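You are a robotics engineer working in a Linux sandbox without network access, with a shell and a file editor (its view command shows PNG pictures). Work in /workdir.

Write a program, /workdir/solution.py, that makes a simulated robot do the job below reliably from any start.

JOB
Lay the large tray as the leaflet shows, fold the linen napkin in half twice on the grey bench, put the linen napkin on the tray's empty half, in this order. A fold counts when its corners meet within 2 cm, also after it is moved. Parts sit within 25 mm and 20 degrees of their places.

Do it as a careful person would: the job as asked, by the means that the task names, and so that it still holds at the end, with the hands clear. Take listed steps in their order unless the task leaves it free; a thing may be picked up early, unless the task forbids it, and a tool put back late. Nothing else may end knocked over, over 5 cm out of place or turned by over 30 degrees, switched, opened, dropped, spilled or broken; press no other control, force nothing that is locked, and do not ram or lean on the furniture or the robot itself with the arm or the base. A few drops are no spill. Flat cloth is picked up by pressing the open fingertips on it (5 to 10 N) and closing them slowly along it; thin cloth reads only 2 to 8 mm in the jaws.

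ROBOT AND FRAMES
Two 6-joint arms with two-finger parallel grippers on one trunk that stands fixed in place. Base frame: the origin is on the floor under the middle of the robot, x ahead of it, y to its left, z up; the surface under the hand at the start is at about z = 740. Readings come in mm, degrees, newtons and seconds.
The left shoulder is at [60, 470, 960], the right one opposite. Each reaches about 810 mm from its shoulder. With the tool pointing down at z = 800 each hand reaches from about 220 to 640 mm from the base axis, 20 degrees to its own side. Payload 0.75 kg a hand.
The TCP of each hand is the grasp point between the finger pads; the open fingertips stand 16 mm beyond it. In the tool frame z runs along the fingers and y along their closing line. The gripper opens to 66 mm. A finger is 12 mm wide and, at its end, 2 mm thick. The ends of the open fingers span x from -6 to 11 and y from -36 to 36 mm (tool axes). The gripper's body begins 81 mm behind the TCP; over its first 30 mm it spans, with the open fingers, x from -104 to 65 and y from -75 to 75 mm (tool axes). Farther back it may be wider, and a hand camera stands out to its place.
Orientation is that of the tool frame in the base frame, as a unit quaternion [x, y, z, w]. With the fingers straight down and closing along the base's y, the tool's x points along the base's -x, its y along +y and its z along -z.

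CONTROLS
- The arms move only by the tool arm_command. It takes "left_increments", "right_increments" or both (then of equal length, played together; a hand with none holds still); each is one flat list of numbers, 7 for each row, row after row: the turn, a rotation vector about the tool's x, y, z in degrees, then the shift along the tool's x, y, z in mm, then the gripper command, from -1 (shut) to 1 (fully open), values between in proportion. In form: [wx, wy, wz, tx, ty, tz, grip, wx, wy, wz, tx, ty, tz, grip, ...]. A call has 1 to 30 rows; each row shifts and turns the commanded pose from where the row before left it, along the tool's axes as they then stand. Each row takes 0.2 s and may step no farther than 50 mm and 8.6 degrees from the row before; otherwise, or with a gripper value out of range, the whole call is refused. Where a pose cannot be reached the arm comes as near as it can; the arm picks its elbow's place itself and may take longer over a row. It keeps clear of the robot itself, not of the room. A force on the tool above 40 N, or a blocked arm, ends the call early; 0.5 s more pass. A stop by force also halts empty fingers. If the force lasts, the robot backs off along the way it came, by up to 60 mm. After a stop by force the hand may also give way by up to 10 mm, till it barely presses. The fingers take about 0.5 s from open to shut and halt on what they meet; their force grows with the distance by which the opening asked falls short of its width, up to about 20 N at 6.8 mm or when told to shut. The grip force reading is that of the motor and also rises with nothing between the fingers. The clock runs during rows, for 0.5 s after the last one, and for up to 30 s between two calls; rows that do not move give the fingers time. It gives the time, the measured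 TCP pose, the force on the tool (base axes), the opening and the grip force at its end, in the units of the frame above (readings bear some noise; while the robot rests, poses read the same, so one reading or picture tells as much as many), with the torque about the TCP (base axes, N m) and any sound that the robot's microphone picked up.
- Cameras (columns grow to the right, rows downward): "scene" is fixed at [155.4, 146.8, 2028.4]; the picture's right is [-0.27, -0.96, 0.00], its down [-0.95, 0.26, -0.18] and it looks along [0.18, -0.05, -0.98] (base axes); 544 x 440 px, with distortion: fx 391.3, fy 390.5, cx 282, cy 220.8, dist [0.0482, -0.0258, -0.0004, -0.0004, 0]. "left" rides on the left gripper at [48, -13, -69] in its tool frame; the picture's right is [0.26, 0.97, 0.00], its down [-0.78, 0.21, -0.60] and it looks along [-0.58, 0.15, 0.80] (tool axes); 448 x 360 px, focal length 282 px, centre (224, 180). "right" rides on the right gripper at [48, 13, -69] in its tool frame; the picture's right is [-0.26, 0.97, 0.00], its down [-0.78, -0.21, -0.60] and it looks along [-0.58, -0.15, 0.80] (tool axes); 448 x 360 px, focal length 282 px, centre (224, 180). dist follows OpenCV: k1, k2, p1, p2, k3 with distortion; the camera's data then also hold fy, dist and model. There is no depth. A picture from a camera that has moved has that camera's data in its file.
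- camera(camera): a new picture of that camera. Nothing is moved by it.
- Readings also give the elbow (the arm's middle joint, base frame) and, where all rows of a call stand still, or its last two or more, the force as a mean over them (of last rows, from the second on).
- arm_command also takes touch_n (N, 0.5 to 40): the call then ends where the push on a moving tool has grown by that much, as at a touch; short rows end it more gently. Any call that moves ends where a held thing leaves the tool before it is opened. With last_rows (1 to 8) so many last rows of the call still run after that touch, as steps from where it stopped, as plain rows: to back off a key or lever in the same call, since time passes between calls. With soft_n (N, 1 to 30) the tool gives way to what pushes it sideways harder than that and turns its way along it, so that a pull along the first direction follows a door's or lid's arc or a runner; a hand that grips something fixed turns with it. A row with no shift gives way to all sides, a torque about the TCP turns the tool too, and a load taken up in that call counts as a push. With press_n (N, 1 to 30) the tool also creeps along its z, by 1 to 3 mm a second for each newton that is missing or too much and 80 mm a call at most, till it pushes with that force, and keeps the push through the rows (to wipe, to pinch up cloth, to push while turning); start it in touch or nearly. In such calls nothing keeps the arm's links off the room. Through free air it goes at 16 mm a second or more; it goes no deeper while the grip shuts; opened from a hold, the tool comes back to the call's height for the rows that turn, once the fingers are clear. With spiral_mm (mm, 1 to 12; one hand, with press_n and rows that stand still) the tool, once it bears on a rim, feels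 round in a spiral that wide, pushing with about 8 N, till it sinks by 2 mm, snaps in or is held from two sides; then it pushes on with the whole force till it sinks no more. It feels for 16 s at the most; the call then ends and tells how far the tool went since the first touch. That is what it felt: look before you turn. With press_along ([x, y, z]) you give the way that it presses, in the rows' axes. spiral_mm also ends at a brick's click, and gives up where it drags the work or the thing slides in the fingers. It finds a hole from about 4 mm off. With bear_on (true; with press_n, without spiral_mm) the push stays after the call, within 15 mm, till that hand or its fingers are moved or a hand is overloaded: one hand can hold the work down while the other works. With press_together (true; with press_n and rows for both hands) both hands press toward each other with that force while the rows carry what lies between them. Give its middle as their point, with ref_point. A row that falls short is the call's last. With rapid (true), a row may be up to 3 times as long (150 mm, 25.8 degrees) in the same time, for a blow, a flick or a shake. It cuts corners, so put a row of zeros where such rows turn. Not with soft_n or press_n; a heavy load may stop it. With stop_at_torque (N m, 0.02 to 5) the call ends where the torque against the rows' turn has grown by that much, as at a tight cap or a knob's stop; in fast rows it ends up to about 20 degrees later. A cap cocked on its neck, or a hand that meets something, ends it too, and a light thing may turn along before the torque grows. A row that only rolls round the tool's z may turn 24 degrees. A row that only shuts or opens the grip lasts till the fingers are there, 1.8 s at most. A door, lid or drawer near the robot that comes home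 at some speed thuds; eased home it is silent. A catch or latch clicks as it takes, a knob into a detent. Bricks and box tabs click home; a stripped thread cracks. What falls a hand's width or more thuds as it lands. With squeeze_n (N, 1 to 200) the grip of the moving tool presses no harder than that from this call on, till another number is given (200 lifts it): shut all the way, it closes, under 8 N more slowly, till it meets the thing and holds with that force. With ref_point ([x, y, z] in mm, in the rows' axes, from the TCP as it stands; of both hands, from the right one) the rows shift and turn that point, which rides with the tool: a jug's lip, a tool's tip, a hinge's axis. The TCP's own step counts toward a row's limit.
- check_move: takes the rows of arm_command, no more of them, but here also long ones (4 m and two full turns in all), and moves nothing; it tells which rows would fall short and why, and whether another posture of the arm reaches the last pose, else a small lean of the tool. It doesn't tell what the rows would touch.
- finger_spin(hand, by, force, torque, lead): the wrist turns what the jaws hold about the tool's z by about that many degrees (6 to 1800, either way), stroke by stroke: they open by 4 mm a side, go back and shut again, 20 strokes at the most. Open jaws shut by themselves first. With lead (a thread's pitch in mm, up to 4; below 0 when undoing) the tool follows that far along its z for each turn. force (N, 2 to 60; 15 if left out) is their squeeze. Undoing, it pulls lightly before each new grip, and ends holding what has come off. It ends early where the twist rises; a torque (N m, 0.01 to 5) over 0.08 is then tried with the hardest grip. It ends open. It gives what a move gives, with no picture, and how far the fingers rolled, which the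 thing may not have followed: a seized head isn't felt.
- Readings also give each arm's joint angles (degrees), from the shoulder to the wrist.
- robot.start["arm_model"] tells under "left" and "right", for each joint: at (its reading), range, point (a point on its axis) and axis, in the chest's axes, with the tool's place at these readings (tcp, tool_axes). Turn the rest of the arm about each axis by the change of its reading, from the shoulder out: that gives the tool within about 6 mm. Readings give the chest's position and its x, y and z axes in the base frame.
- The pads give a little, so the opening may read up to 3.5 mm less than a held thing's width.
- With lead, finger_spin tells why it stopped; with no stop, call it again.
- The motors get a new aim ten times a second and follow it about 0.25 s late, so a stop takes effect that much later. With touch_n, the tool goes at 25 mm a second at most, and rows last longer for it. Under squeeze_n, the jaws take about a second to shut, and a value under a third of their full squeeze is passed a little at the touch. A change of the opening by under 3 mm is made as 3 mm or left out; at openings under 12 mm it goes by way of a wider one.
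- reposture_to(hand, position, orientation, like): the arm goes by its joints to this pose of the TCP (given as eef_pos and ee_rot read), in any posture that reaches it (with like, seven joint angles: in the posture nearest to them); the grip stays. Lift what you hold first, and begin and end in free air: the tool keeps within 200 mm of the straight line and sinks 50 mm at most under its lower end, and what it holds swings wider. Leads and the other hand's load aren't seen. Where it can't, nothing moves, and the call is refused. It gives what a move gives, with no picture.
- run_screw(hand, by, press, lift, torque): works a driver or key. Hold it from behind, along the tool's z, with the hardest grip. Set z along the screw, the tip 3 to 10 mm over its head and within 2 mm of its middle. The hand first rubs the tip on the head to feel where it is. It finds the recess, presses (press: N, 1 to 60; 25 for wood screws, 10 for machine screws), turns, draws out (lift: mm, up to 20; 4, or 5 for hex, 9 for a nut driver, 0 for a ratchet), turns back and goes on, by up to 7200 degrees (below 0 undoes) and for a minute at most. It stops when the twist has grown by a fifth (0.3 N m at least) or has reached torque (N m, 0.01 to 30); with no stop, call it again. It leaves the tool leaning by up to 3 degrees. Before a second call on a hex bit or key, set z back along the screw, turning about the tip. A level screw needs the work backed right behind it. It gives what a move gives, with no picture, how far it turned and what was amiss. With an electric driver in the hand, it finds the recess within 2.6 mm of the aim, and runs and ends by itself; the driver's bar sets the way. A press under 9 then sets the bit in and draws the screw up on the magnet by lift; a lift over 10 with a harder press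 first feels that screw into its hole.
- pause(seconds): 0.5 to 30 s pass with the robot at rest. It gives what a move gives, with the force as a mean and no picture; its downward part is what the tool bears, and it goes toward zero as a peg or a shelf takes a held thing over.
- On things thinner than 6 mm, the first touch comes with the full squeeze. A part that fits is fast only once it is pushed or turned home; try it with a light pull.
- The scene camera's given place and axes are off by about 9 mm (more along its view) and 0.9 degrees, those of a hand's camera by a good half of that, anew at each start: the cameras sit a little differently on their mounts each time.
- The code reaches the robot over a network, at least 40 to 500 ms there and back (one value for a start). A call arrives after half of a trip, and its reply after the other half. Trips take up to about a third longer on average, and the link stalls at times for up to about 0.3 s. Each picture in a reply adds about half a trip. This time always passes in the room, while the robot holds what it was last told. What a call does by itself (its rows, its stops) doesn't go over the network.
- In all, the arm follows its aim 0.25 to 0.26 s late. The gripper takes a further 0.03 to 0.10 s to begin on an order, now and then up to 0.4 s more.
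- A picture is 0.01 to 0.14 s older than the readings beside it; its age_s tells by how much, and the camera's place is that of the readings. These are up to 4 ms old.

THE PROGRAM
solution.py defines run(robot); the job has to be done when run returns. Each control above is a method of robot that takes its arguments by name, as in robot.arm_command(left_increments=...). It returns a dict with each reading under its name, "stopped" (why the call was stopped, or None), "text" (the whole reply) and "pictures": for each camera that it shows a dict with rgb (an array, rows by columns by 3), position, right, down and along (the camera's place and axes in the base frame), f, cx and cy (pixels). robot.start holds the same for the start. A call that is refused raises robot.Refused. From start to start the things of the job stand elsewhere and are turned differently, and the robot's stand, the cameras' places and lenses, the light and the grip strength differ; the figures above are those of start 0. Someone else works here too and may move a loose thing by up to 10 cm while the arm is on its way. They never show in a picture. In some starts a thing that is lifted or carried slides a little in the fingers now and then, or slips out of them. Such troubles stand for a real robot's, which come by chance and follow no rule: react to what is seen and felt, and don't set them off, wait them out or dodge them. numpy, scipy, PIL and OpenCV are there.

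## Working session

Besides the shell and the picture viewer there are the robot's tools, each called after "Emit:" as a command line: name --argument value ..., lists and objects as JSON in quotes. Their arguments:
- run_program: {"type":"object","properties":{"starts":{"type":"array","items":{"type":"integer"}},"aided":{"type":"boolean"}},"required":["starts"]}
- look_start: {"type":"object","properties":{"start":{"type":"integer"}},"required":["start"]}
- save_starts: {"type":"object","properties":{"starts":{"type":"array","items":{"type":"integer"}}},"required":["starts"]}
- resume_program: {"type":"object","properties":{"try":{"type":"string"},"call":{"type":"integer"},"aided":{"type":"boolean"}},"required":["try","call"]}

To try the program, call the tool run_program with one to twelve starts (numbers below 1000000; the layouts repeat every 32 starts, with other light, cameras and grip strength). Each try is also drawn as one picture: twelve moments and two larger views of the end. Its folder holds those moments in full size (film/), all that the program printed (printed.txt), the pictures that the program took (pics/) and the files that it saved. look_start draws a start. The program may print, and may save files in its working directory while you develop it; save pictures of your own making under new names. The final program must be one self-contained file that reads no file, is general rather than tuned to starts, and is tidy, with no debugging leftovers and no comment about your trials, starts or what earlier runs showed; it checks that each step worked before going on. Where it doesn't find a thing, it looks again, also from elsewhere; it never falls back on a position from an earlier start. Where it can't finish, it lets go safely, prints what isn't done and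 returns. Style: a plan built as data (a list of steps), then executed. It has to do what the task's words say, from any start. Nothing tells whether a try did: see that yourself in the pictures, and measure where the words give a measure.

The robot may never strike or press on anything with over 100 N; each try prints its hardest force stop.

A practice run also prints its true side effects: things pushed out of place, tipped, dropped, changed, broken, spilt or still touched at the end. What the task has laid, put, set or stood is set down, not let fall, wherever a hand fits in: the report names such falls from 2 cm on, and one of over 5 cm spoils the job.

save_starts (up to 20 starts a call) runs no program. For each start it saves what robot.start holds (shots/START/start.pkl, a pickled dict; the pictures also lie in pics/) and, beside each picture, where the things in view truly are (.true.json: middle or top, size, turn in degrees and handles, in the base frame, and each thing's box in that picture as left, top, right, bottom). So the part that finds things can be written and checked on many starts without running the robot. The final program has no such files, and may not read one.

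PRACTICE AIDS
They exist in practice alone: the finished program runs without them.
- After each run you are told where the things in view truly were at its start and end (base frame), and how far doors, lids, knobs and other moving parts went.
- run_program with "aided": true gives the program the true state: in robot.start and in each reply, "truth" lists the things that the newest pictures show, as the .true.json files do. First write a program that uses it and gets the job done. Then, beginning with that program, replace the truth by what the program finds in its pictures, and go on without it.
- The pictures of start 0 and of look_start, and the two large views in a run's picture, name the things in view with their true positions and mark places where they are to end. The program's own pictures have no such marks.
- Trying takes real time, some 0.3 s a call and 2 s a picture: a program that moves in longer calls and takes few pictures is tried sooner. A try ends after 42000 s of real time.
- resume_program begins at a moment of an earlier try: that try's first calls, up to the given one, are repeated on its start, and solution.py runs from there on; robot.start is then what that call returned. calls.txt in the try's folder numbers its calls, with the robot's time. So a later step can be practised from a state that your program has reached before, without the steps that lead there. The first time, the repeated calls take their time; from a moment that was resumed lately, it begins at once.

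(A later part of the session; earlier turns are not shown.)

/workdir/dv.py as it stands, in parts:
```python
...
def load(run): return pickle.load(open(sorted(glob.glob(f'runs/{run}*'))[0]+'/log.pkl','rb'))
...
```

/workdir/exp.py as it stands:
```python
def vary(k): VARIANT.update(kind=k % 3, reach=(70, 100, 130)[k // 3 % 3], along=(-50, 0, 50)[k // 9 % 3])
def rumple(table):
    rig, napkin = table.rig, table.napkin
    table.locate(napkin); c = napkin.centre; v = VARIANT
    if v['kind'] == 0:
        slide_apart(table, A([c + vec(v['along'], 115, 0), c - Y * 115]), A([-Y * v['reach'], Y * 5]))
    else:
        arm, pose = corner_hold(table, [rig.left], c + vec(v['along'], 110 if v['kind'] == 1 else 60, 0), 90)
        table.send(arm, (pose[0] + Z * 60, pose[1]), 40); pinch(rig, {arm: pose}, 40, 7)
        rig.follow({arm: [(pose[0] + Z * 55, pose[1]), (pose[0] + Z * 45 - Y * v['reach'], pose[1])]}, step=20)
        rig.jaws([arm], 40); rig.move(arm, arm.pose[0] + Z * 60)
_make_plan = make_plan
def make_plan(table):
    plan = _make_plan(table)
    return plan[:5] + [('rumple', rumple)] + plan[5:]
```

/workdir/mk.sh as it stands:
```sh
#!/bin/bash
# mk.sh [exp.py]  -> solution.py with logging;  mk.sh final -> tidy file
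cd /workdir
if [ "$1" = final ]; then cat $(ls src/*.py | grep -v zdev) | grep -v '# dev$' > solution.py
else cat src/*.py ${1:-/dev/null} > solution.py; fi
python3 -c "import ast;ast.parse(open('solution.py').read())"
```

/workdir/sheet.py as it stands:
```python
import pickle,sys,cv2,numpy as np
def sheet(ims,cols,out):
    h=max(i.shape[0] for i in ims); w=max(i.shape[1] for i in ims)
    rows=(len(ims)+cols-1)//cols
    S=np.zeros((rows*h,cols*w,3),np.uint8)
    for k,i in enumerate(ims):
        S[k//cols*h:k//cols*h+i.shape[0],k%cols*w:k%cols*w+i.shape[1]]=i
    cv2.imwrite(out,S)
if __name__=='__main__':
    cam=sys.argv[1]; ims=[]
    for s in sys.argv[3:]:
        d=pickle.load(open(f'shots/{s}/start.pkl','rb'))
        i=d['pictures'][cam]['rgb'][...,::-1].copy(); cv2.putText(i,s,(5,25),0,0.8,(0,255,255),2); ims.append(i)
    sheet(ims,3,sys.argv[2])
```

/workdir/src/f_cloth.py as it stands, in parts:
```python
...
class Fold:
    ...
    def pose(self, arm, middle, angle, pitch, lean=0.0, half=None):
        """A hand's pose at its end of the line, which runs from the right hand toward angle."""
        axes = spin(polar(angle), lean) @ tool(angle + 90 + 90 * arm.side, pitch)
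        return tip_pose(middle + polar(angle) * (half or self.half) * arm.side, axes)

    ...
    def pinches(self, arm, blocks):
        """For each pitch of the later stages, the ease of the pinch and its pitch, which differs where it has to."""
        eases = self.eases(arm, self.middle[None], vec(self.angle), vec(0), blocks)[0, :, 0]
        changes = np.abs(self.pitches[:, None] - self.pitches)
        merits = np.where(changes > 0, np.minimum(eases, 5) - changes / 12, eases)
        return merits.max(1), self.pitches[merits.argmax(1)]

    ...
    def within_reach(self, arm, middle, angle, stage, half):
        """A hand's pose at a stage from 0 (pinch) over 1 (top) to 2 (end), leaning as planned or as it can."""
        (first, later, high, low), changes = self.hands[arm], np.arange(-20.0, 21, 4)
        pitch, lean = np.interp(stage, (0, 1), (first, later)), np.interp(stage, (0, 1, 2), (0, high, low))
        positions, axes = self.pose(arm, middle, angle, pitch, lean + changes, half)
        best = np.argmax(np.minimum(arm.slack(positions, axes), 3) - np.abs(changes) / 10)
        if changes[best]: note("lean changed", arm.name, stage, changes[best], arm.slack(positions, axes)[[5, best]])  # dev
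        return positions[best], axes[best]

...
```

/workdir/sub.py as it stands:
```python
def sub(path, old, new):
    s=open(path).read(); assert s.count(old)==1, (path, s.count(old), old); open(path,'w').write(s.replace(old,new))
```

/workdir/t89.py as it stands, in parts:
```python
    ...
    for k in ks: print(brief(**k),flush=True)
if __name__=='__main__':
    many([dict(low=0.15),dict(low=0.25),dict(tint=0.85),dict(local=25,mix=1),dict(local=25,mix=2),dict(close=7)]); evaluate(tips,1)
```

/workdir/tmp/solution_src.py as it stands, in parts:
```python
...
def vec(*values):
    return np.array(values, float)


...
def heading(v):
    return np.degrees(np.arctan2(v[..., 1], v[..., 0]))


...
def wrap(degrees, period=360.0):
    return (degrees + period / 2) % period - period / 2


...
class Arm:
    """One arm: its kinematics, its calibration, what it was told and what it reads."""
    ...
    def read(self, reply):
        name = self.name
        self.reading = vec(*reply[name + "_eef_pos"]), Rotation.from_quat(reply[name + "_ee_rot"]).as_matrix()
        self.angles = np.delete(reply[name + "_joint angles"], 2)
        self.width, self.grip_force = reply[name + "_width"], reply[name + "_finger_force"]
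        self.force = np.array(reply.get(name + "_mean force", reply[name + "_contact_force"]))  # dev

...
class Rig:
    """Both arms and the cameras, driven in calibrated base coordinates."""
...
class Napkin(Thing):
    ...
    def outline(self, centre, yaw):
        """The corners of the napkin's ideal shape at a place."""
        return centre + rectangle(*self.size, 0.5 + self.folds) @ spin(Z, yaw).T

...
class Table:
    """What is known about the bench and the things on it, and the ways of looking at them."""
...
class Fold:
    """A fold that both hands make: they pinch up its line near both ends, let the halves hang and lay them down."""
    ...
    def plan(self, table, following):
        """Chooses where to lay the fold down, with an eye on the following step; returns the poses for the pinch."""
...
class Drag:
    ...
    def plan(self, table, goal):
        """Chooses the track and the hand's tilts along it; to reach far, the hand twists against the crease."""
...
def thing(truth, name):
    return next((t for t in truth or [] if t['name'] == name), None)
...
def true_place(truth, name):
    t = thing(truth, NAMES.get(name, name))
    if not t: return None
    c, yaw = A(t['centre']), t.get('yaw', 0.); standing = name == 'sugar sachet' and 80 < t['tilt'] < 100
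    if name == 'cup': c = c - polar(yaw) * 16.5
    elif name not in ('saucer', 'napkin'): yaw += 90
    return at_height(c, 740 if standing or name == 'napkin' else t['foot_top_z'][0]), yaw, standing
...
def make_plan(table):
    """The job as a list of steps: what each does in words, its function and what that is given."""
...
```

```bash
cd /workdir; grep -h "plan fold.*half 12" runs/08[01]_*/notes.txt runs/078*/notes.txt | cut -c10-140 | sort | awk '{$1=$1};1' | head -40; grep "plan fold" runs/081_start1234/notes.txt; cat dry3.py | head -30; cat dry4.py | head -30
```

```text
[ 380.9 -145.7 740. ] 100.12 to [420. 40. 740.] 15.0 [ 4. 4. 30. -30.] [12. 12. 30. 30.] ease 9.0 run 165.0 half 123.91
[ 443.9 -153.1 740. ] 91.85 to [ 400. -100. 740.] 155.0 [ 16. 12. -30. -0.] [ 0. 0. -30. -20.] ease 4.45 run 145.0 half 124
[ 480.9 -101.5 740. ] 92.71 to [ 400. -120. 740.] 165.0 [ 12. 12. -30. 10.] [ 0. 0. -30. -20.] ease 7.09 run 145.0 half 124
[341.2 234.1 740. ] 89.0 to [400. 80. 740.] 5.0 [ 4. 4. 30. -20.] [20. 20. 30. 20.] ease 5.5 run 145.0 half 123.94
[342.5 235. 740. ] 89.62 to [400. 80. 740.] 5.0 [ 4. 4. 30. -20.] [20. 20. 30. 20.] ease 4.7 run 145.0 half 124.0
[373. -50.8 740. ] 86.26 to [400. 20. 740.] 5.0 [ -4. -4. 30. -30.] [12. 12. 30. 20.] ease 8.96 run 185.0 half 123.94
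[377.5 -40. 740. ] 95.95 to [400. 20. 740.] 5.0 [ -4. -4. 30. -30.] [12. 12. 30. 20.] ease 8.32 run 185.0 half 124.0
[379.4 -52.5 740. ] 87.15 to [400. 20. 740.] 5.0 [ -4. -4. 30. -30.] [12. 12. 30. 20.] ease 9.0 run 185.0 half 123.81
[385.5 16.2 740. ] 95.1 to [400. 20. 740.] 5.0 [ -4. -4. 30. -30.] [12. 12. 30. 20.] ease 9.0 run 185.0 half 123.77
[393. 105.3 740. ] 91.44 to [420. 60. 740.] 15.0 [ 0. 0. 30. -20.] [12. 12. 30. 30.] ease 8.07 run 165.0 half 123.87
[395.3 35.2 740. ] 89.81 to [440. 40. 740.] 15.0 [ -4. -4. 30. -30.] [12. 12. 30. 30.] ease 7.83 run 185.0 half 124.0
[398.5 47.3 740. ] 91.82 to [400. 20. 740.] 5.0 [ -4. -4. 30. -30.] [12. 12. 30. 20.] ease 8.76 run 185.0 half 124.0
[399. -47.6 740. ] 92.44 to [400. 20. 740.] 5.0 [ -4. -4. 30. -30.] [12. 12. 30. 20.] ease 8.78 run 185.0 half 123.9
[400.6 44.7 740. ] 92.08 to [400. 20. 740.] 5.0 [ -4. -4. 30. -30.] [12. 12. 30. 20.] ease 8.85 run 185.0 half 123.84
[402.7 0.9 740. ] 93.47 to [400. 20. 740.] 5.0 [ -4. -4. 30. -30.] [12. 12. 30. 20.] ease 8.66 run 185.0 half 123.54
[417.3 0.9 740. ] 92.41 to [400. 20. 740.] 5.0 [ -4. -4. 30. -30.] [12. 12. 30. 20.] ease 9.0 run 185.0 half 124.0
[422.9 -48.8 740. ] 88.81 to [400. 20. 740.] 5.0 [ -4. -4. 30. -30.] [12. 12. 30. 20.] ease 9.0 run 185.0 half 123.83
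[423.9 19.6 740. ] 91.67 to [400. 20. 740.] 5.0 [ -4. -4. 30. -30.] [12. 12. 30. 20.] ease 9.0 run 185.0 half 123.59
[432.5 -6.2 740. ] 94.17 to [440. 40. 740.] 15.0 [ -4. -4. 30. -30.] [12. 12. 30. 30.] ease 7.94 run 185.0 half 123.79
[445.1 48. 740. ] 93.6 to [400. 20. 740.] 5.0 [ -4. -4. 30. -30.] [12. 12. 30. 20.] ease 8.73 run 185.0 half 124.0
[445.6 39.1 740. ] 97.1 to [440. 40. 740.] 15.0 [ -4. -4. 30. -30.] [12. 12. 30. 30.] ease 7.85 run 185.0 half 124.0
[448. -52.1 740. ] 91.75 to [400. 20. 740.] 5.0 [ -4. -4. 30. -30.] [12. 12. 30. 20.] ease 8.93 run 185.0 half 124.0
[450.1 -49.5 740. ] 91.85 to [400. 20. 740.] 5.0 [ -4. -4. 30. -30.] [12. 12. 30. 20.] ease 9.0 run 185.0 half 123.96
[450.7 -52.2 740. ] 91.78 to [400. 20. 740.] 5.0 [ -4. -4. 30. -30.] [12. 12. 30. 20.] ease 8.47 run 185.0 half 124.0
[451.4 -95.3 740. ] 92.26 to [ 400. -120. 740.] 165.0 [ 8. 8. -30. 10.] [ 0. 0. -30. -20.] ease 9.0 run 145.0 half 124.0
[452.7 53.8 740. ] 93.94 to [400. 20. 740.] 5.0 [ -4. -4. 30. -30.] [12. 12. 30. 20.] ease 8.86 run 185.0 half 123.8
[454. -98.6 740. ] 92.23 to [ 400. -120. 740.] 165.0 [ 8. 8. -30. 10.] [ 0. 0. -30. -20.] ease 9.0 run 145.0 half 123.9
[454.4 52. 740. ] 91.73 to [400. 20. 740.] 5.0 [ -4. -4. 30. -30.] [12. 12. 30. 20.] ease 9.0 run 185.0 half 123.87
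[467.9 -81. 740. ] 93.86 to [ 400. -120. 740.] 165.0 [ 8. 8. -30. 10.] [ 0. 0. -30. -20.] ease 8.83 run 145.0 half 123.66
[490.3 -48.6 740. ] 93.78 to [420. 40. 740.] 15.0 [ 4. 4. 30. -30.] [12. 12. 30. 30.] ease 9.0 run 165.0 half 123.18
[492.8 4.9 740. ] 99.92 to [440. 40. 740.] 15.0 [ -4. -4. 30. -30.] [12. 12. 30. 30.] ease 7.73 run 185.0 half 124.0
[493.3 -78.4 740. ] 100.54 to [ 400. -120. 740.] 165.0 [ 8. 8. -30. 10.] [ 0. 0. -30. -20.] ease 9.0 run 145.0 half 124.0
[498.1 -10.1 740. ] 92.94 to [450. 80. 740.] 5.0 [ -4. -4. 20. -30.] [12. 12. 40. 30.] ease 1.0 run 145.0 half 123.58
[499.3 -13.1 740. ] 93.65 to [450. 80. 740.] 5.0 [ -4. -4. 20. -30.] [12. 12. 40. 30.] ease 1.0 run 145.0 half 123.8
[523.4 54.7 740. ] 96.91 to [440. 60. 740.] 5.0 [ -4. -4. 10. -30.] [28. 28. 30. 20.] ease 3.75 run 145.0 half 123.96
[525.3 57.8 740. ] 95.99 to [440. 60. 740.] 5.0 [ -4. -4. 10. -30.] [28. 28. 30. 30.] ease 3.95 run 145.0 half 124.0
plan fold [525.3  57.8 740. ] 95.99 to [440.  60. 740.] 5.0 [ -4.  -4.  10. -30.] [28. 28. 30. 30.] ease 3.95 run 145.0 half 124.0
plan fold [435.1 103.3 740. ] 93.85 to [485.  60. 740.] 75.0 [36. 36. 30.  0.] [40. 40. 30. 10.] ease 9.0 run 205.0 half 39.93
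"""Dry run on made-up layouts: dry2.py first last"""
import sys,os,time,io,contextlib,re
from fake import *
for seed in range(int(sys.argv[1]),int(sys.argv[2])):
    G={'__name__':'sol'}; exec(compile(open('solution.py').read(),'solution.py','exec'),G)
    f=Fake(0,G); A=np.array; rng=np.random.default_rng(seed); U=rng.uniform; vec=G['vec']; Block=G['Block']; polar=G['polar']
    b=A([rng.choice([560,610]),rng.choice(range(-250,101,50)),740.])
    while 1:
        P={'tray':(b+vec(-170,-265,0),0.),'leaflet':(b+vec(U(170,210),U(-335,-110),0),U(-8,8)),'sugar sachet':(b+vec(U(5,42),U(-220,-10),0),U(-25,25)),
           'napkin':(b+vec(-160,100,0)+(rng.random()<.5)*vec(U(-40,40),U(-10,35),0),U(-5,6)),
           'saucer':(vec(U(320,420),U(170,450),740),0.),'cup':(vec(U(520,705),U(80,300),740),U(-180,180))}
        n=Block(P['napkin'][0],P['napkin'][1],(280,280),0)
        if n.beside(P['saucer'][0])>70 and n.beside(P['cup'][0])>60 and G['gap'](P['cup'][0],P['saucer'][0])>170 and P['saucer'][0][0]>b[0]-285: break
        if rng.random()<.01: b=A([rng.choice([560,610]),rng.choice(range(-250,101,50)),740.])
    def see(self,th,view,around,reach):
        if th.centre is None:
            p=P[th.name]; th.centre,th.yaw=p[0],G['wrap'](p[1],th.symmetry)
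            if th.name=='sugar sachet': th.holder.centre,th.holder.yaw=th.centre,th.yaw
        th.centre=G['at_height'](th.centre,self.level(th,th.centre))
        if th.name=='napkin':
            if th.folds!=getattr(th,'known',0):
                th.known=th.folds; th.yaw+=rng.normal()*(5,9)[th.folds-1]; th.centre=th.centre+vec(*rng.normal(size=2)*8,0)
            th.size=((280,280),(280,113),(124,113))[th.folds]; th.corners=th.outline(th.centre,th.yaw); th.waist=(th.corners[::2]+th.corners[1::2])/2
        return True
    G['Table'].see=see; G['Thing'].still_there=lambda *a:True; G['front_edge']=lambda t:t.tray.centre[0]-194; G['Napkin'].as_seen=lambda s,v,p:p
    G['Napkin'].tips=lambda s,v:s.corners[1]+np.array([[-1],[1]])*G['polar'](s.yaw+45*(seed%4))*(10 if setattr(s,'n',getattr(s,'n',0)+1) or s.n%2 else 3)
    G['calibrate']=lambda t:see(t,t.napkin,0,0,0)
    G['report']=lambda *a:0; G['FRICTION']=G['FRICTION']*0; G['done']=lambda *a:0
    os.chdir('tmp'); t0=time.time(); so=io.StringIO()
    with contextlib.redirect_stdout(so): G['run'](f)
"""Dry run on made-up layouts: dry2.py first last"""
import sys,os,time,io,contextlib,re
from fake import *
BX=int(sys.argv[3])
for seed in range(int(sys.argv[1]),int(sys.argv[2])):
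    G={'__name__':'sol'}; exec(compile(open('solution.py').read(),'solution.py','exec'),G)
    f=Fake(0,G); A=np.array; rng=np.random.default_rng(seed); U=rng.uniform; vec=G['vec']; Block=G['Block']; polar=G['polar']
    b=A([BX,rng.choice(range(-250,101,50)),740.])
    while 1:
        P={'tray':(b+vec(-170,-265,0),0.),'leaflet':(b+vec(U(170,210),U(-335,-110),0),U(-8,8)),'sugar sachet':(b+vec(U(5,42),U(-220,-10),0),U(-25,25)),
           'napkin':(b+vec(-160,100,0)+(rng.random()<.5)*vec(U(-40,40),U(-10,35),0),U(-5,6)),
           'saucer':(vec(U(320,450),U(170,450),740),0.),'cup':(vec(U(520,705),U(80,400),740),U(-180,180))}
        n=Block(P['napkin'][0],P['napkin'][1],(280,280),0)
        if n.beside(P['saucer'][0])>70 and n.beside(P['cup'][0])>60 and G['gap'](P['cup'][0],P['saucer'][0])>170 and P['saucer'][0][0]>b[0]-285: break
        if rng.random()<.01: b=A([BX,rng.choice(range(-250,101,50)),740.])
    def see(self,th,view,around,reach):
        if th.centre is None:
            p=P[th.name]; th.centre,th.yaw=p[0],G['wrap'](p[1],th.symmetry)
            if th.name=='sugar sachet': th.holder.centre,th.holder.yaw=th.centre,th.yaw
        th.centre=G['at_height'](th.centre,self.level(th,th.centre))
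        if th.name=='napkin':
            if th.folds!=getattr(th,'known',0):
                th.known=th.folds; th.yaw+=rng.normal()*(5,9)[th.folds-1]; th.centre=th.centre+vec(*rng.normal(size=2)*8,0)
            th.size=((280,280),(280,113),(124,113))[th.folds]; th.corners=th.outline(th.centre,th.yaw); th.waist=(th.corners[::2]+th.corners[1::2])/2
        return True
    G['Table'].see=see; G['Thing'].still_there=lambda *a:True; G['front_edge']=lambda t:t.tray.centre[0]-194; G['Napkin'].as_seen=lambda s,v,p:p
    G['Napkin'].tips=lambda s,v:s.corners[1]+np.array([[-1],[1]])*G['polar'](s.yaw+45*(seed%4))*(10 if setattr(s,'n',getattr(s,'n',0)+1) or s.n%2 else 3)
    G['calibrate']=lambda t:see(t,t.napkin,0,0,0)
    G['report']=lambda *a:0; G['FRICTION']=G['FRICTION']*0; G['done']=lambda *a:0
    os.chdir('tmp'); t0=time.time(); so=io.StringIO()
```

```bash
cd /workdir && cat src/d_table.py | sed -n 1,140p
```

```text
# Finding things

def park_pose(arm):
    return vec(200, arm.shoulder[1], 1060), tool(0)


def viewpoint(arm, target, blocks, distance, swing, pitch):
    """A pose from which the hand's camera has the target in the open part of its picture."""
    toward = heading(target - arm.shoulder)
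    turned, lean, farther = combos((0, -20, 20, -40, 40), range(-25, 60, 5), (0, 50, 100))
    axes = spin(np.cross(Z, polar(toward)), -lean) @ tool(toward + swing + turned, pitch)
    sight = axes @ unit(arm.mount[1] @ vec(0, -0.15, 1))
    position = target - sight * (distance + farther[:, None]) - axes @ arm.mount[0]
    room = np.minimum(position[:, 2] - BENCH_Z - 60, gap(position, arm.shoulder) - 130)
    eases = np.minimum(ease(arm, position, axes, blocks) - 3, room / 4)
    best = np.argmax(np.minimum(eases, ENOUGH) - np.abs(turned) / 20 - np.abs(lean) / 10 - farther / 25)
    return position[best], axes[best]


class Table:
    """What is known about the bench and the things on it, and the ways of looking at them."""

    MIDDLE, REACH = vec(540, -80, BENCH_Z), (310, 660)

    def __init__(self, rig):
        self.rig = rig
        self.tray, self.leaflet, self.napkin = Tray(), Leaflet(), Napkin()
        self.saucer, self.cup, self.holder = Saucer(), Cup(), Holder()
        self.sachet = Sachet(self.holder)
        self.solids = self.leaflet, self.tray, self.saucer, self.cup, self.sachet, self.holder
        self.front = None

    def blocks(self, but=None):
        known = [thing for thing in self.solids if thing is not but and thing.centre is not None]
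        return [block for thing in known for block in thing.blocks()]

    def level(self, thing, point):
        """The height of what the thing would stand on at this point."""
        tray, saucer = self.tray, self.saucer
        on_tray = thing is not tray and tray.centre is not None and tray.blocks()[0].beside(point) < 0
        on_saucer = thing is self.cup and saucer.centre is not None and gap(point, saucer.centre) < 45
        return BENCH_Z + tray.floor * on_tray + saucer.well * on_saucer

    def free_spots(self, thing):
        """Spots between the arms that have room for the thing, the handiest first."""
        spots = grid((430, 0), (140, 240), 20.0, BENCH_Z)
        radius = thing.size[0] / 2 + 25 * (thing is self.cup)
        gaps = [block.beside(spots) for block in self.blocks(thing)]
        room = np.min([spots[:, 0] - self.front, *gaps], axis=0) - radius
        reach = np.max([gap(spots, arm.shoulder) for arm in self.rig.arms], axis=0)
        off_cloth = np.minimum(self.napkin.blocks()[0].beside(spots), radius)
        chosen = [spot for spot in [self.tray.spot(-85, 0)] if gap(spot, self.rig.left.shoulder) < 700]
        for index in np.argsort(np.abs(reach - 600) / 3 - np.minimum(room, 60) - np.maximum(off_cloth, 0) / 2):
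            if room[index] > 8 and all(gap(spots[index], spot) > 70 for spot in chosen):
                chosen.append(spots[index])
        return chosen[:8]

    def park(self, *arms):
        away = {arm: park_pose(arm) for arm in arms if np.linalg.norm(arm.pose[0] - park_pose(arm)[0]) > 30}
        if away:
            self.rig.travel(away, self.blocks(), rest=2)

    def send(self, arm, pose, opening=66):
        """Takes one hand to a pose in free air, with the other one out of its way."""
        self.park(self.rig.other(arm))
        arm.grip = opening / 33 - 1
        for _ in range(2):
            stopped = self.rig.travel({arm: pose}, self.blocks(), rest=3)
            if not stopped or "out of reach" in stopped:
                return
            self.rig.move(arm, arm.pose[0] + Z * 40)
        raise Trouble(f"the {arm.name} hand met something on its way")

    def look_at(self, point, distance, swing, pitch):
        """A view of the point from the hand that is to work there."""
        arm = self.rig.right if gap(point, self.rig.right.shoulder) < 700 or point[1] < 0 else self.rig.left
        self.send(arm, viewpoint(arm, point, self.blocks(), distance, swing, pitch))
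        return self.rig.look(arm)

    def overview(self):
        self.park(*self.rig.arms)
        return self.rig.look()

    def see(self, thing, view, around, reach):
        return thing.see(view, around, reach, lambda point: self.level(thing, point))

    def spots(self, thing, view, around, reach):
        """Whether the view shows where the thing is, if not yet all about it."""
        before = thing.centre
        self.see(thing, view, around, reach)
        return thing.centre is not before

    def leads(self, thing, overview=None):
        """Looks all over the bench, in an overview and then from the hands; yields wherever the thing seems to be."""
        if self.spots(thing, overview or self.overview(), self.MIDDLE, self.REACH):
            yield thing.centre
        for x, y in ((420, 0), (420, -330), (640, -330), (640, 0), (640, 330), (420, 330)):
            point = vec(x, y, BENCH_Z)
            if self.spots(thing, self.look_at(point, 480, 0, thing.pitches[0]), point, 280):
                yield thing.centre
        raise Trouble(f"the {thing.name} cannot be made out anywhere")

    def locate(self, thing):
        """Takes a close look at a thing, from other sides too, and searches for it if it has gone; returns the view."""
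        TAG[0] = "locate " + thing.name  # dev
        leads = self.leads(thing)
        while True:
            for swing, pitch in zip((0, 35, -35), thing.pitches):
                view = self.look_at(thing.centre + Z * thing.height / 2, thing.distance, swing, pitch)
                if self.see(thing, view, thing.centre, 130):
                    report(self, thing)  # dev
                    return view
            next(leads)


# Calibration and survey

class Sighting:
    """The napkin's edges in an uncalibrated picture, with the joint angles at which a hand took it."""

    def __init__(self, rig, arm, napkin):
        self.arm, self.angles = arm, arm and arm.angles
        self.view = rig.picture(arm.name if arm else "scene")
        places = grid(napkin.centre, 130, 20, BENCH_Z)
        score, centre, yaw = fit(self.view, napkin.edges(), places, np.arange(0, 90.0, 6), 24, 24)
        self.clear = score > 0.35
        if self.clear:
            points, outs = sides(napkin.outline(centre, napkin.yaw + wrap(yaw - napkin.yaw, 90)), 30)
            self.trace = register(self.view, napkin.brightness(self.view), points, np.cross(Z, outs), 32)[1]
            self.clear = np.sort(self.trace.good.reshape(4, -1).sum(1))[1] > 5 and self.trace.good.sum() > 45
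        note("sighting", score, centre, yaw, self.clear)  # dev

    def differs_from(self, other):
        """Whether the napkin has moved between two sightings from the same place."""
        return self.clear and other.clear and np.median(gap(self.trace.pixels, other.trace.pixels)) > 1.5

    def calibrated(self, errors):
        return self.arm.calibrated(self.view, self.angles, errors) if self.arm else self.view.shifted(errors)
```

```bash
cd /workdir && cat > t99.py <<'EOF'
# states before fold 1 of dev runs -> tmp/f1.pkl
from dv import *
import os
S={}
for r in sorted(glob.glob('runs/0[678]*/log.pkl')):
    run=int(r.split('/')[1][:3])
    if run not in (64,67,68,70,78,80,81): continue
    s=int(r.split('start')[1].split('/')[0]); L=pickle.load(open(r,'rb')); N=open(os.path.dirname(r)+'/notes.txt').read().split('\n')
    i=next((k for k,l in enumerate(L) if l['tag'].startswith('hover napkin')),None)
    if i is None: continue
    P={}
    for l in L[:i+1]:
        for n in ('leaflet','tray','saucer','cup','sugar sachet','sugar holder'):
            p=true_place(l['truth'],n)
            if p: P[n]=p
    S[(s%32,run,s)]=dict(arms=L[i]['arms'],P=P,own=A(thing(L[i]['truth'],'linen napkin')['own_corners']),front=float(next(l for l in N if l.startswith('front ')).split()[1])-3)
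pickle.dump(S,open('tmp/f1.pkl','wb')); print(len(S),len({k[0] for k in S}))
EOF
python3 t99.py
cat > t100.py <<'EOF'
from dv import *
S=pickle.load(open('tmp/f1.pkl','rb'))
def table_of(st):
    rig=Rig.__new__(Rig); rig.left,rig.right=Arm.__new__(Arm),Arm.__new__(Arm); rig.left.__dict__.update(st['arms']['left']); rig.right.__dict__.update(st['arms']['right']); rig.arms=rig.left,rig.right
    t=Table(rig)
    for th in t.solids:
        if th.name in st['P']: th.centre,th.yaw=st['P'][th.name][:2]
    t.sachet.standing=False; t.front=st['front']; n=t.napkin; o=st['own']
    n.centre=o.mean(0); n.yaw=wrap(heading(o[2]-o[1]),90); n.corners=n.outline(n.centre,n.yaw); n.waist=(n.corners[::2]+n.corners[1::2])/2
    return t
def go(st):
    t=table_of(st); plan=make_plan(t); f,g=plan[5][2:4]
    try: f.plan(t,g)
    except Trouble as e: return str(e)[-20:]
    return ' '.join(NOTES[-1].split('to')[1].replace(' 740.','').replace('.','').split()[:-2]).split('ease')[0].replace('[ ','[')+NOTES[-1].split('ease')[1].split('half')[0]
if __name__=='__main__':
    seen=set(); old=Fold.pitches
    for k,st in sorted(S.items()):
        if k[0] in seen: continue
        seen.add(k[0]); out=[]
        for lo in (4,8):
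            Fold.pitches=property(lambda s:old.fget(s)[old.fget(s)>=lo]); out.append(go(st))
        print(k[0],st['own'].mean(0)[:2].astype(int),*out,sep=' | ')
EOF
python3 t100.py
```

```text
69 32
0 | [400 -50] | [420 40] 150 [4 4 30 -30] [12 12 30 30]  9.0 run 165.0  | [420 60] 150 [8 8 30 -30] [12 12 30 30]  7.83 run 165.0 
1 | [449 -49] | [420 40] 150 [4 4 30 -30] [12 12 30 30]  9.0 run 165.0  | [420 60] 150 [8 8 30 -30] [12 12 30 30]  7.66 run 165.0 
2 | [447  48] | [420 40] 150 [4 4 30 -30] [12 12 30 30]  9.0 run 165.0  | [420 60] 150 [8 8 30 -30] [12 12 30 30]  8.0 run 165.0 
3 | [343 234] | [400 80] 50 [4 4 30 -20] [20 20 30 20]  4.86 run 145.0  | [400 80] 50 [8 8 20 -30] [20 20 30 20]  4.86 run 145.0 
4 | [ 481 -106] | [440 60] 150 [12 4 30 -30] [20 20 30 20]  4.3 run 185.0  | [440 20] 250 [12 8 20 -30] [12 12 30 30]  4.59 run 165.0 
5 | [400  -1] | [420 40] 150 [4 4 30 -30] [12 12 30 30]  9.0 run 165.0  | [420 60] 150 [8 8 30 -30] [12 12 30 30]  8.11 run 165.0 
6 | [ 450 -100] | [400 -100 ] 1550 [8 8 -30 -0] [4 4 -30 -20]  5.4 run 145.0  | [420 60] 150 [8 8 20 -30] [12 12 30 30]  7.68 run 145.0 
7 | [ 450 -150] | [420 80] 150 [16 8 30 -20] [16 16 30 20]  4.01 run 165.0  | [420 80] 150 [16 8 30 -20] [16 16 30 20]  4.01 run 165.0 
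8 | [450 -50] | [420 40] 150 [4 4 30 -30] [12 12 30 30]  9.0 run 165.0  | [420 60] 150 [8 8 30 -30] [12 12 30 30]  7.73 run 165.0 
9 | [440  39] | [440 60] 150 [4 4 30 -30] [20 20 30 20]  4.42 run 185.0  | [440 20] 250 [8 8 20 -30] [12 12 30 30]  5.46 run 145.0 
10 | [381 -52] | [420 40] 150 [4 4 30 -30] [12 12 30 30]  9.0 run 165.0  | [420 60] 150 [8 8 30 -30] [12 12 30 30]  7.88 run 165.0 
11 | [386  16] | [420 40] 150 [4 4 30 -30] [12 12 30 30]  9.0 run 165.0  | [420 60] 150 [8 8 30 -30] [12 12 30 30]  8.45 run 165.0 
12 | [489 -82] | [400 -100 ] 1550 [8 8 -30 -0] [4 4 -30 -20]  5.42 run 145.0  | [420 60] 150 [8 8 20 -30] [12 12 30 30]  7.48 run 145.0 
13 | [466 -80] | [420 40] 150 [4 4 30 -30] [12 12 30 30]  8.81 run 165.0  | [420 60] 150 [8 8 30 -30] [12 12 30 30]  8.27 run 165.0 
14 | [375 -53] | [420 40] 150 [4 4 30 -30] [12 12 30 30]  9.0 run 165.0  | [420 60] 150 [8 8 30 -30] [12 12 30 30]  7.83 run 165.0 
15 | [449  54] | [420 40] 150 [4 4 30 -30] [12 12 30 30]  9.0 run 165.0  | [420 60] 150 [8 8 30 -30] [12 12 30 30]  7.54 run 165.0 
16 | [398  46] | [420 40] 150 [4 4 30 -30] [12 12 30 30]  9.0 run 165.0  | [420 60] 150 [8 8 30 -30] [12 12 30 30]  8.42 run 165.0 
17 | [432  -7] | [420 40] 150 [4 4 20 -30] [12 12 30 30]  9.0 run 145.0  | [420 60] 150 [8 8 20 -30] [12 12 30 30]  8.12 run 145.0 
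18 | [526  54] | [450 100] 50 [4 4 10 -30] [32 32 40 30]  -1.21 run 145.0  | n from where it lies
19 | [419 -48] | [420 40] 150 [4 4 30 -30] [12 12 30 30]  9.0 run 165.0  | [420 60] 150 [8 8 30 -30] [12 12 30 30]  7.78 run 165.0 
20 | [450 -50] | [420 40] 150 [4 4 30 -30] [12 12 30 30]  9.0 run 165.0  | [420 60] 150 [8 8 30 -30] [12 12 30 30]  7.77 run 165.0 
21 | [494  -9] | [450 100] 50 [4 4 10 -30] [32 32 40 30]  -0.71 run 145.0  | n from where it lies
22 | [374 -38] | [420 40] 150 [4 4 30 -30] [12 12 30 30]  9.0 run 165.0  | [420 60] 150 [8 8 30 -30] [12 12 30 30]  7.53 run 165.0 
23 | [424  23] | [420 40] 150 [4 4 30 -30] [12 12 30 30]  9.0 run 165.0  | [420 60] 150 [8 8 30 -30] [12 12 30 30]  7.86 run 165.0 
24 | [395 103] | [420 60] 150 [8 8 30 -30] [12 12 30 30]  8.07 run 165.0  | [420 60] 150 [8 8 30 -30] [12 12 30 30]  8.07 run 165.0 
25 | [483   9] | [420 40] 150 [4 4 30 -30] [12 12 30 30]  9.0 run 165.0  | [420 60] 150 [8 8 30 -30] [12 12 30 30]  7.94 run 165.0 
26 | [422   6] | [420 40] 150 [4 4 30 -30] [12 12 30 30]  9.0 run 165.0  | [420 60] 150 [8 8 30 -30] [12 12 30 30]  7.63 run 165.0 
27 | [ 450 -100] | [400 -100 ] 1550 [8 8 -30 -0] [4 4 -30 -30]  5.96 run 145.0  | [440 20] 250 [8 8 20 -30] [12 12 30 30]  4.55 run 145.0 
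28 | [ 380 -147] | [420 40] 150 [4 4 30 -30] [12 12 30 30]  9.0 run 165.0  | [420 60] 150 [8 8 30 -30] [12 12 30 30]  7.64 run 165.0 
29 | [450  52] | [420 40] 150 [4 4 30 -30] [12 12 30 30]  9.0 run 165.0  | [420 60] 150 [8 8 30 -30] [12 12 30 30]  7.93 run 165.0 
30 | [392  36] | [420 40] 150 [4 4 20 -30] [12 12 30 30]  9.0 run 145.0  | [420 60] 150 [8 8 20 -30] [12 12 30 30]  8.09 run 145.0 
31 | [489 -49] | [420 40] 150 [4 4 30 -30] [12 12 30 30]  9.0 run 165.0  | [420 60] 150 [8 8 30 -30] [12 12 30 30]  7.88 run 165.0 
```

```bash
cd /workdir && python3 - <<'EOF'
from sub import sub
p='src/f_cloth.py'
sub(p,'''        eases = self.eases(arm, self.middle[None], vec(self.angle), vec(0), blocks)[0, :, 0]
        changes''','''        eases = self.eases(arm, self.middle[None], vec(self.angle), vec(0), blocks)[0, :, 0]
        eases = np.where(self.pitches < 8, np.minimum(eases, 0), eases)  # upright fingers may let the ridge topple
        changes''')
sub(p,'''        positions, axes = self.pose(arm, middle, angle, pitch, lean + changes, half)
''','''        half = half + 0.7 * (min(pitch, 6) - min(first, 6))  # the fingertips' lowest corners change sides
        positions, axes = self.pose(arm, middle, angle, pitch, lean + changes, half)
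''')
EOF
cat > t101.py <<'EOF'
from t100 import *
for k,st in sorted(S.items()):
    if k[1]>=68: print(k[0],k[2],st['own'].mean(0)[:2].astype(int),go(st),sep=' | ')
EOF
python3 t101.py
```

```text
0 | 1216 | [400 -50] | [420 60] 150 [8 8 30 -30] [12 12 30 30]  7.63 run 165.0 
1 | 1217 | [450 -50] | [420 60] 150 [8 8 30 -30] [12 12 30 30]  7.84 run 165.0 
2 | 1218 | [447  48] | [420 60] 150 [8 8 30 -30] [12 12 30 30]  8.0 run 165.0 
3 | 451 | [343 234] | [400 80] 50 [8 8 20 -30] [20 20 30 20]  5.07 run 145.0 
3 | 1027 | [343 234] | [400 80] 50 [8 8 20 -30] [20 20 30 20]  4.88 run 145.0 
3 | 1219 | [343 234] | [400 80] 50 [8 8 20 -30] [20 20 30 20]  4.94 run 145.0 
3 | 1251 | [343 234] | [400 80] 50 [8 8 20 -30] [20 20 30 20]  4.94 run 145.0 
4 | 1220 | [ 481 -106] | [440 40] 150 [12 0 30 -30] [12 12 30 30]  4.0 run 185.0 
5 | 1221 | [402   3] | [420 60] 150 [8 8 30 -30] [12 12 30 30]  8.17 run 165.0 
6 | 1222 | [ 450 -100] | [440 60] 150 [8 -4 30 -20] [20 20 30 20]  3.94 run 185.0 
7 | 455 | [ 450 -150] | [420 80] 150 [16 8 30 -20] [16 16 30 20]  4.15 run 165.0 
7 | 1223 | [ 450 -150] | [420 80] 150 [16 8 30 -20] [16 16 30 20]  4.09 run 165.0 
8 | 1224 | [450 -50] | [420 60] 150 [8 8 30 -30] [12 12 30 30]  7.73 run 165.0 
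9 | 1225 | [440  38] | [440 60] 150 [8 -4 30 -20] [20 20 30 20]  4.0 run 185.0 
10 | 1226 | [381 -52] | [420 60] 150 [8 8 30 -30] [12 12 30 30]  7.72 run 165.0 
11 | 1227 | [386  16] | [420 60] 150 [8 8 30 -30] [12 12 30 30]  8.45 run 165.0 
12 | 1228 | [489 -82] | [440 60] 150 [8 -4 30 -20] [20 20 30 20]  3.93 run 185.0 
13 | 1229 | [466 -80] | [420 60] 150 [8 8 20 -30] [12 12 30 30]  8.36 run 145.0 
14 | 1230 | [375 -53] | [420 60] 150 [8 8 30 -30] [12 12 30 30]  7.61 run 165.0 
15 | 1231 | [455  51] | [420 60] 150 [8 8 30 -30] [12 12 30 30]  7.76 run 165.0 
16 | 1200 | [398  46] | [420 60] 150 [8 8 30 -30] [12 12 30 30]  8.42 run 165.0 
16 | 1232 | [400  44] | [420 60] 150 [8 8 30 -30] [12 12 30 30]  8.45 run 165.0 
17 | 1201 | [432  -7] | [440 60] 150 [8 -4 30 -20] [20 20 30 20]  4.0 run 185.0 
18 | 466 | [526  54] | [450 80] 50 [8 -4 20 -30] [24 12 40 30]  1.0 run 145.0 
18 | 498 | [525  58] | [450 80] 50 [8 -4 20 -30] [24 12 40 30]  1.0 run 145.0 
18 | 530 | [527  57] | [440 60] 50 [8 -4 10 -30] [28 28 30 20]  3.78 run 145.0 
18 | 562 | [528  57] | [450 80] 50 [8 -4 20 -30] [28 12 40 30]  1.0 run 145.0 
18 | 594 | [525  55] | [440 60] 50 [8 -4 10 -30] [28 28 30 30]  3.98 run 145.0 
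18 | 1010 | [528  57] | [440 60] 50 [8 -4 10 -30] [28 28 30 20]  3.91 run 145.0 
18 | 1042 | [528  56] | [450 80] 50 [8 -4 20 -30] [28 12 40 30]  1.0 run 145.0 
18 | 1074 | [529  56] | [450 80] 50 [8 -4 20 -30] [28 12 40 30]  1.0 run 145.0 
18 | 1106 | [522  55] | [450 80] 50 [8 -4 20 -30] [20 12 40 30]  1.0 run 145.0 
18 | 1202 | [524  55] | [440 60] 50 [8 -4 10 -30] [28 28 30 20]  3.73 run 145.0 
18 | 1234 | [526  57] | [440 60] 50 [8 -4 10 -30] [28 28 30 20]  3.95 run 145.0 
19 | 1203 | [419 -48] | [420 60] 150 [8 8 30 -30] [12 12 30 30]  7.78 run 165.0 
20 | 1204 | [450 -50] | [420 60] 150 [8 8 30 -30] [12 12 30 30]  7.77 run 165.0 
21 | 469 | [494  -9] | [450 80] 50 [8 -4 20 -30] [12 12 40 30]  1.0 run 145.0 
21 | 501 | [497  -9] | [450 80] 50 [8 -4 20 -30] [12 12 40 30]  1.0 run 145.0 
21 | 533 | [496  -7] | [450 80] 50 [8 -4 20 -30] [12 12 40 30]  1.0 run 145.0 
21 | 565 | [496 -10] | [450 80] 50 [8 -4 20 -30] [12 12 40 30]  1.0 run 145.0 
21 | 1013 | [480   2] | [440 60] 50 [8 -4 10 -30] [16 16 30 20]  3.8 run 145.0 
21 | 1045 | [494  -8] | [450 80] 50 [8 -4 20 -30] [12 12 40 30]  1.0 run 145.0 
21 | 1077 | [495  -8] | [450 80] 50 [8 -4 20 -30] [12 12 40 30]  1.0 run 145.0 
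21 | 1205 | [494  -9] | [450 80] 50 [8 -4 20 -30] [12 12 40 30]  1.0 run 145.0 
21 | 1237 | [495 -11] | [450 80] 50 [8 -4 20 -30] [32 32 40 30]  0.77 run 165.0 
22 | 1206 | [374 -38] | [420 60] 150 [8 8 30 -30] [12 12 30 30]  7.53 run 165.0 
23 | 1207 | [424  23] | [420 60] 150 [8 8 30 -30] [12 12 30 30]  7.86 run 165.0 
24 | 1208 | [395 103] | [420 60] 150 [8 8 30 -30] [12 12 30 30]  8.07 run 165.0 
25 | 473 | [483   9] | [420 60] 150 [8 8 30 -30] [12 12 30 30]  7.94 run 165.0 
25 | 1209 | [490   7] | [440 60] 150 [8 -4 30 -20] [20 20 30 20]  4.0 run 185.0 
26 | 26 | [422   6] | [420 60] 150 [8 8 30 -30] [12 12 30 30]  7.63 run 165.0 
26 | 1210 | [423   3] | [420 60] 150 [8 8 30 -30] [12 12 30 30]  7.77 run 165.0 
27 | 1211 | [ 450 -100] | [440 60] 150 [8 -4 30 -20] [20 20 30 20]  4.0 run 185.0 
28 | 28 | [ 380 -147] | [420 60] 150 [8 8 30 -30] [12 12 30 30]  7.64 run 165.0 
28 | 1212 | [ 380 -147] | [420 60] 150 [8 8 30 -30] [12 12 30 30]  7.96 run 165.0 
29 | 1213 | [450  52] | [420 60] 150 [8 8 30 -30] [12 12 30 30]  7.93 run 165.0 
30 | 1214 | [392  36] | [440 60] 150 [8 -4 30 -20] [20 20 30 20]  4.0 run 185.0 
31 | 1215 | [489 -49] | [420 60] 150 [8 8 30 -30] [12 12 30 30]  7.88 run 165.0 
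```

```bash
cd /workdir && ./mk.sh && python3 -c "print([1280+k for k in (18,21,6,9,12,17,25,15,20,30,4,27)])"
```

```text
[1298, 1301, 1286, 1289, 1292, 1297, 1305, 1295, 1300, 1310, 1284, 1307]
```

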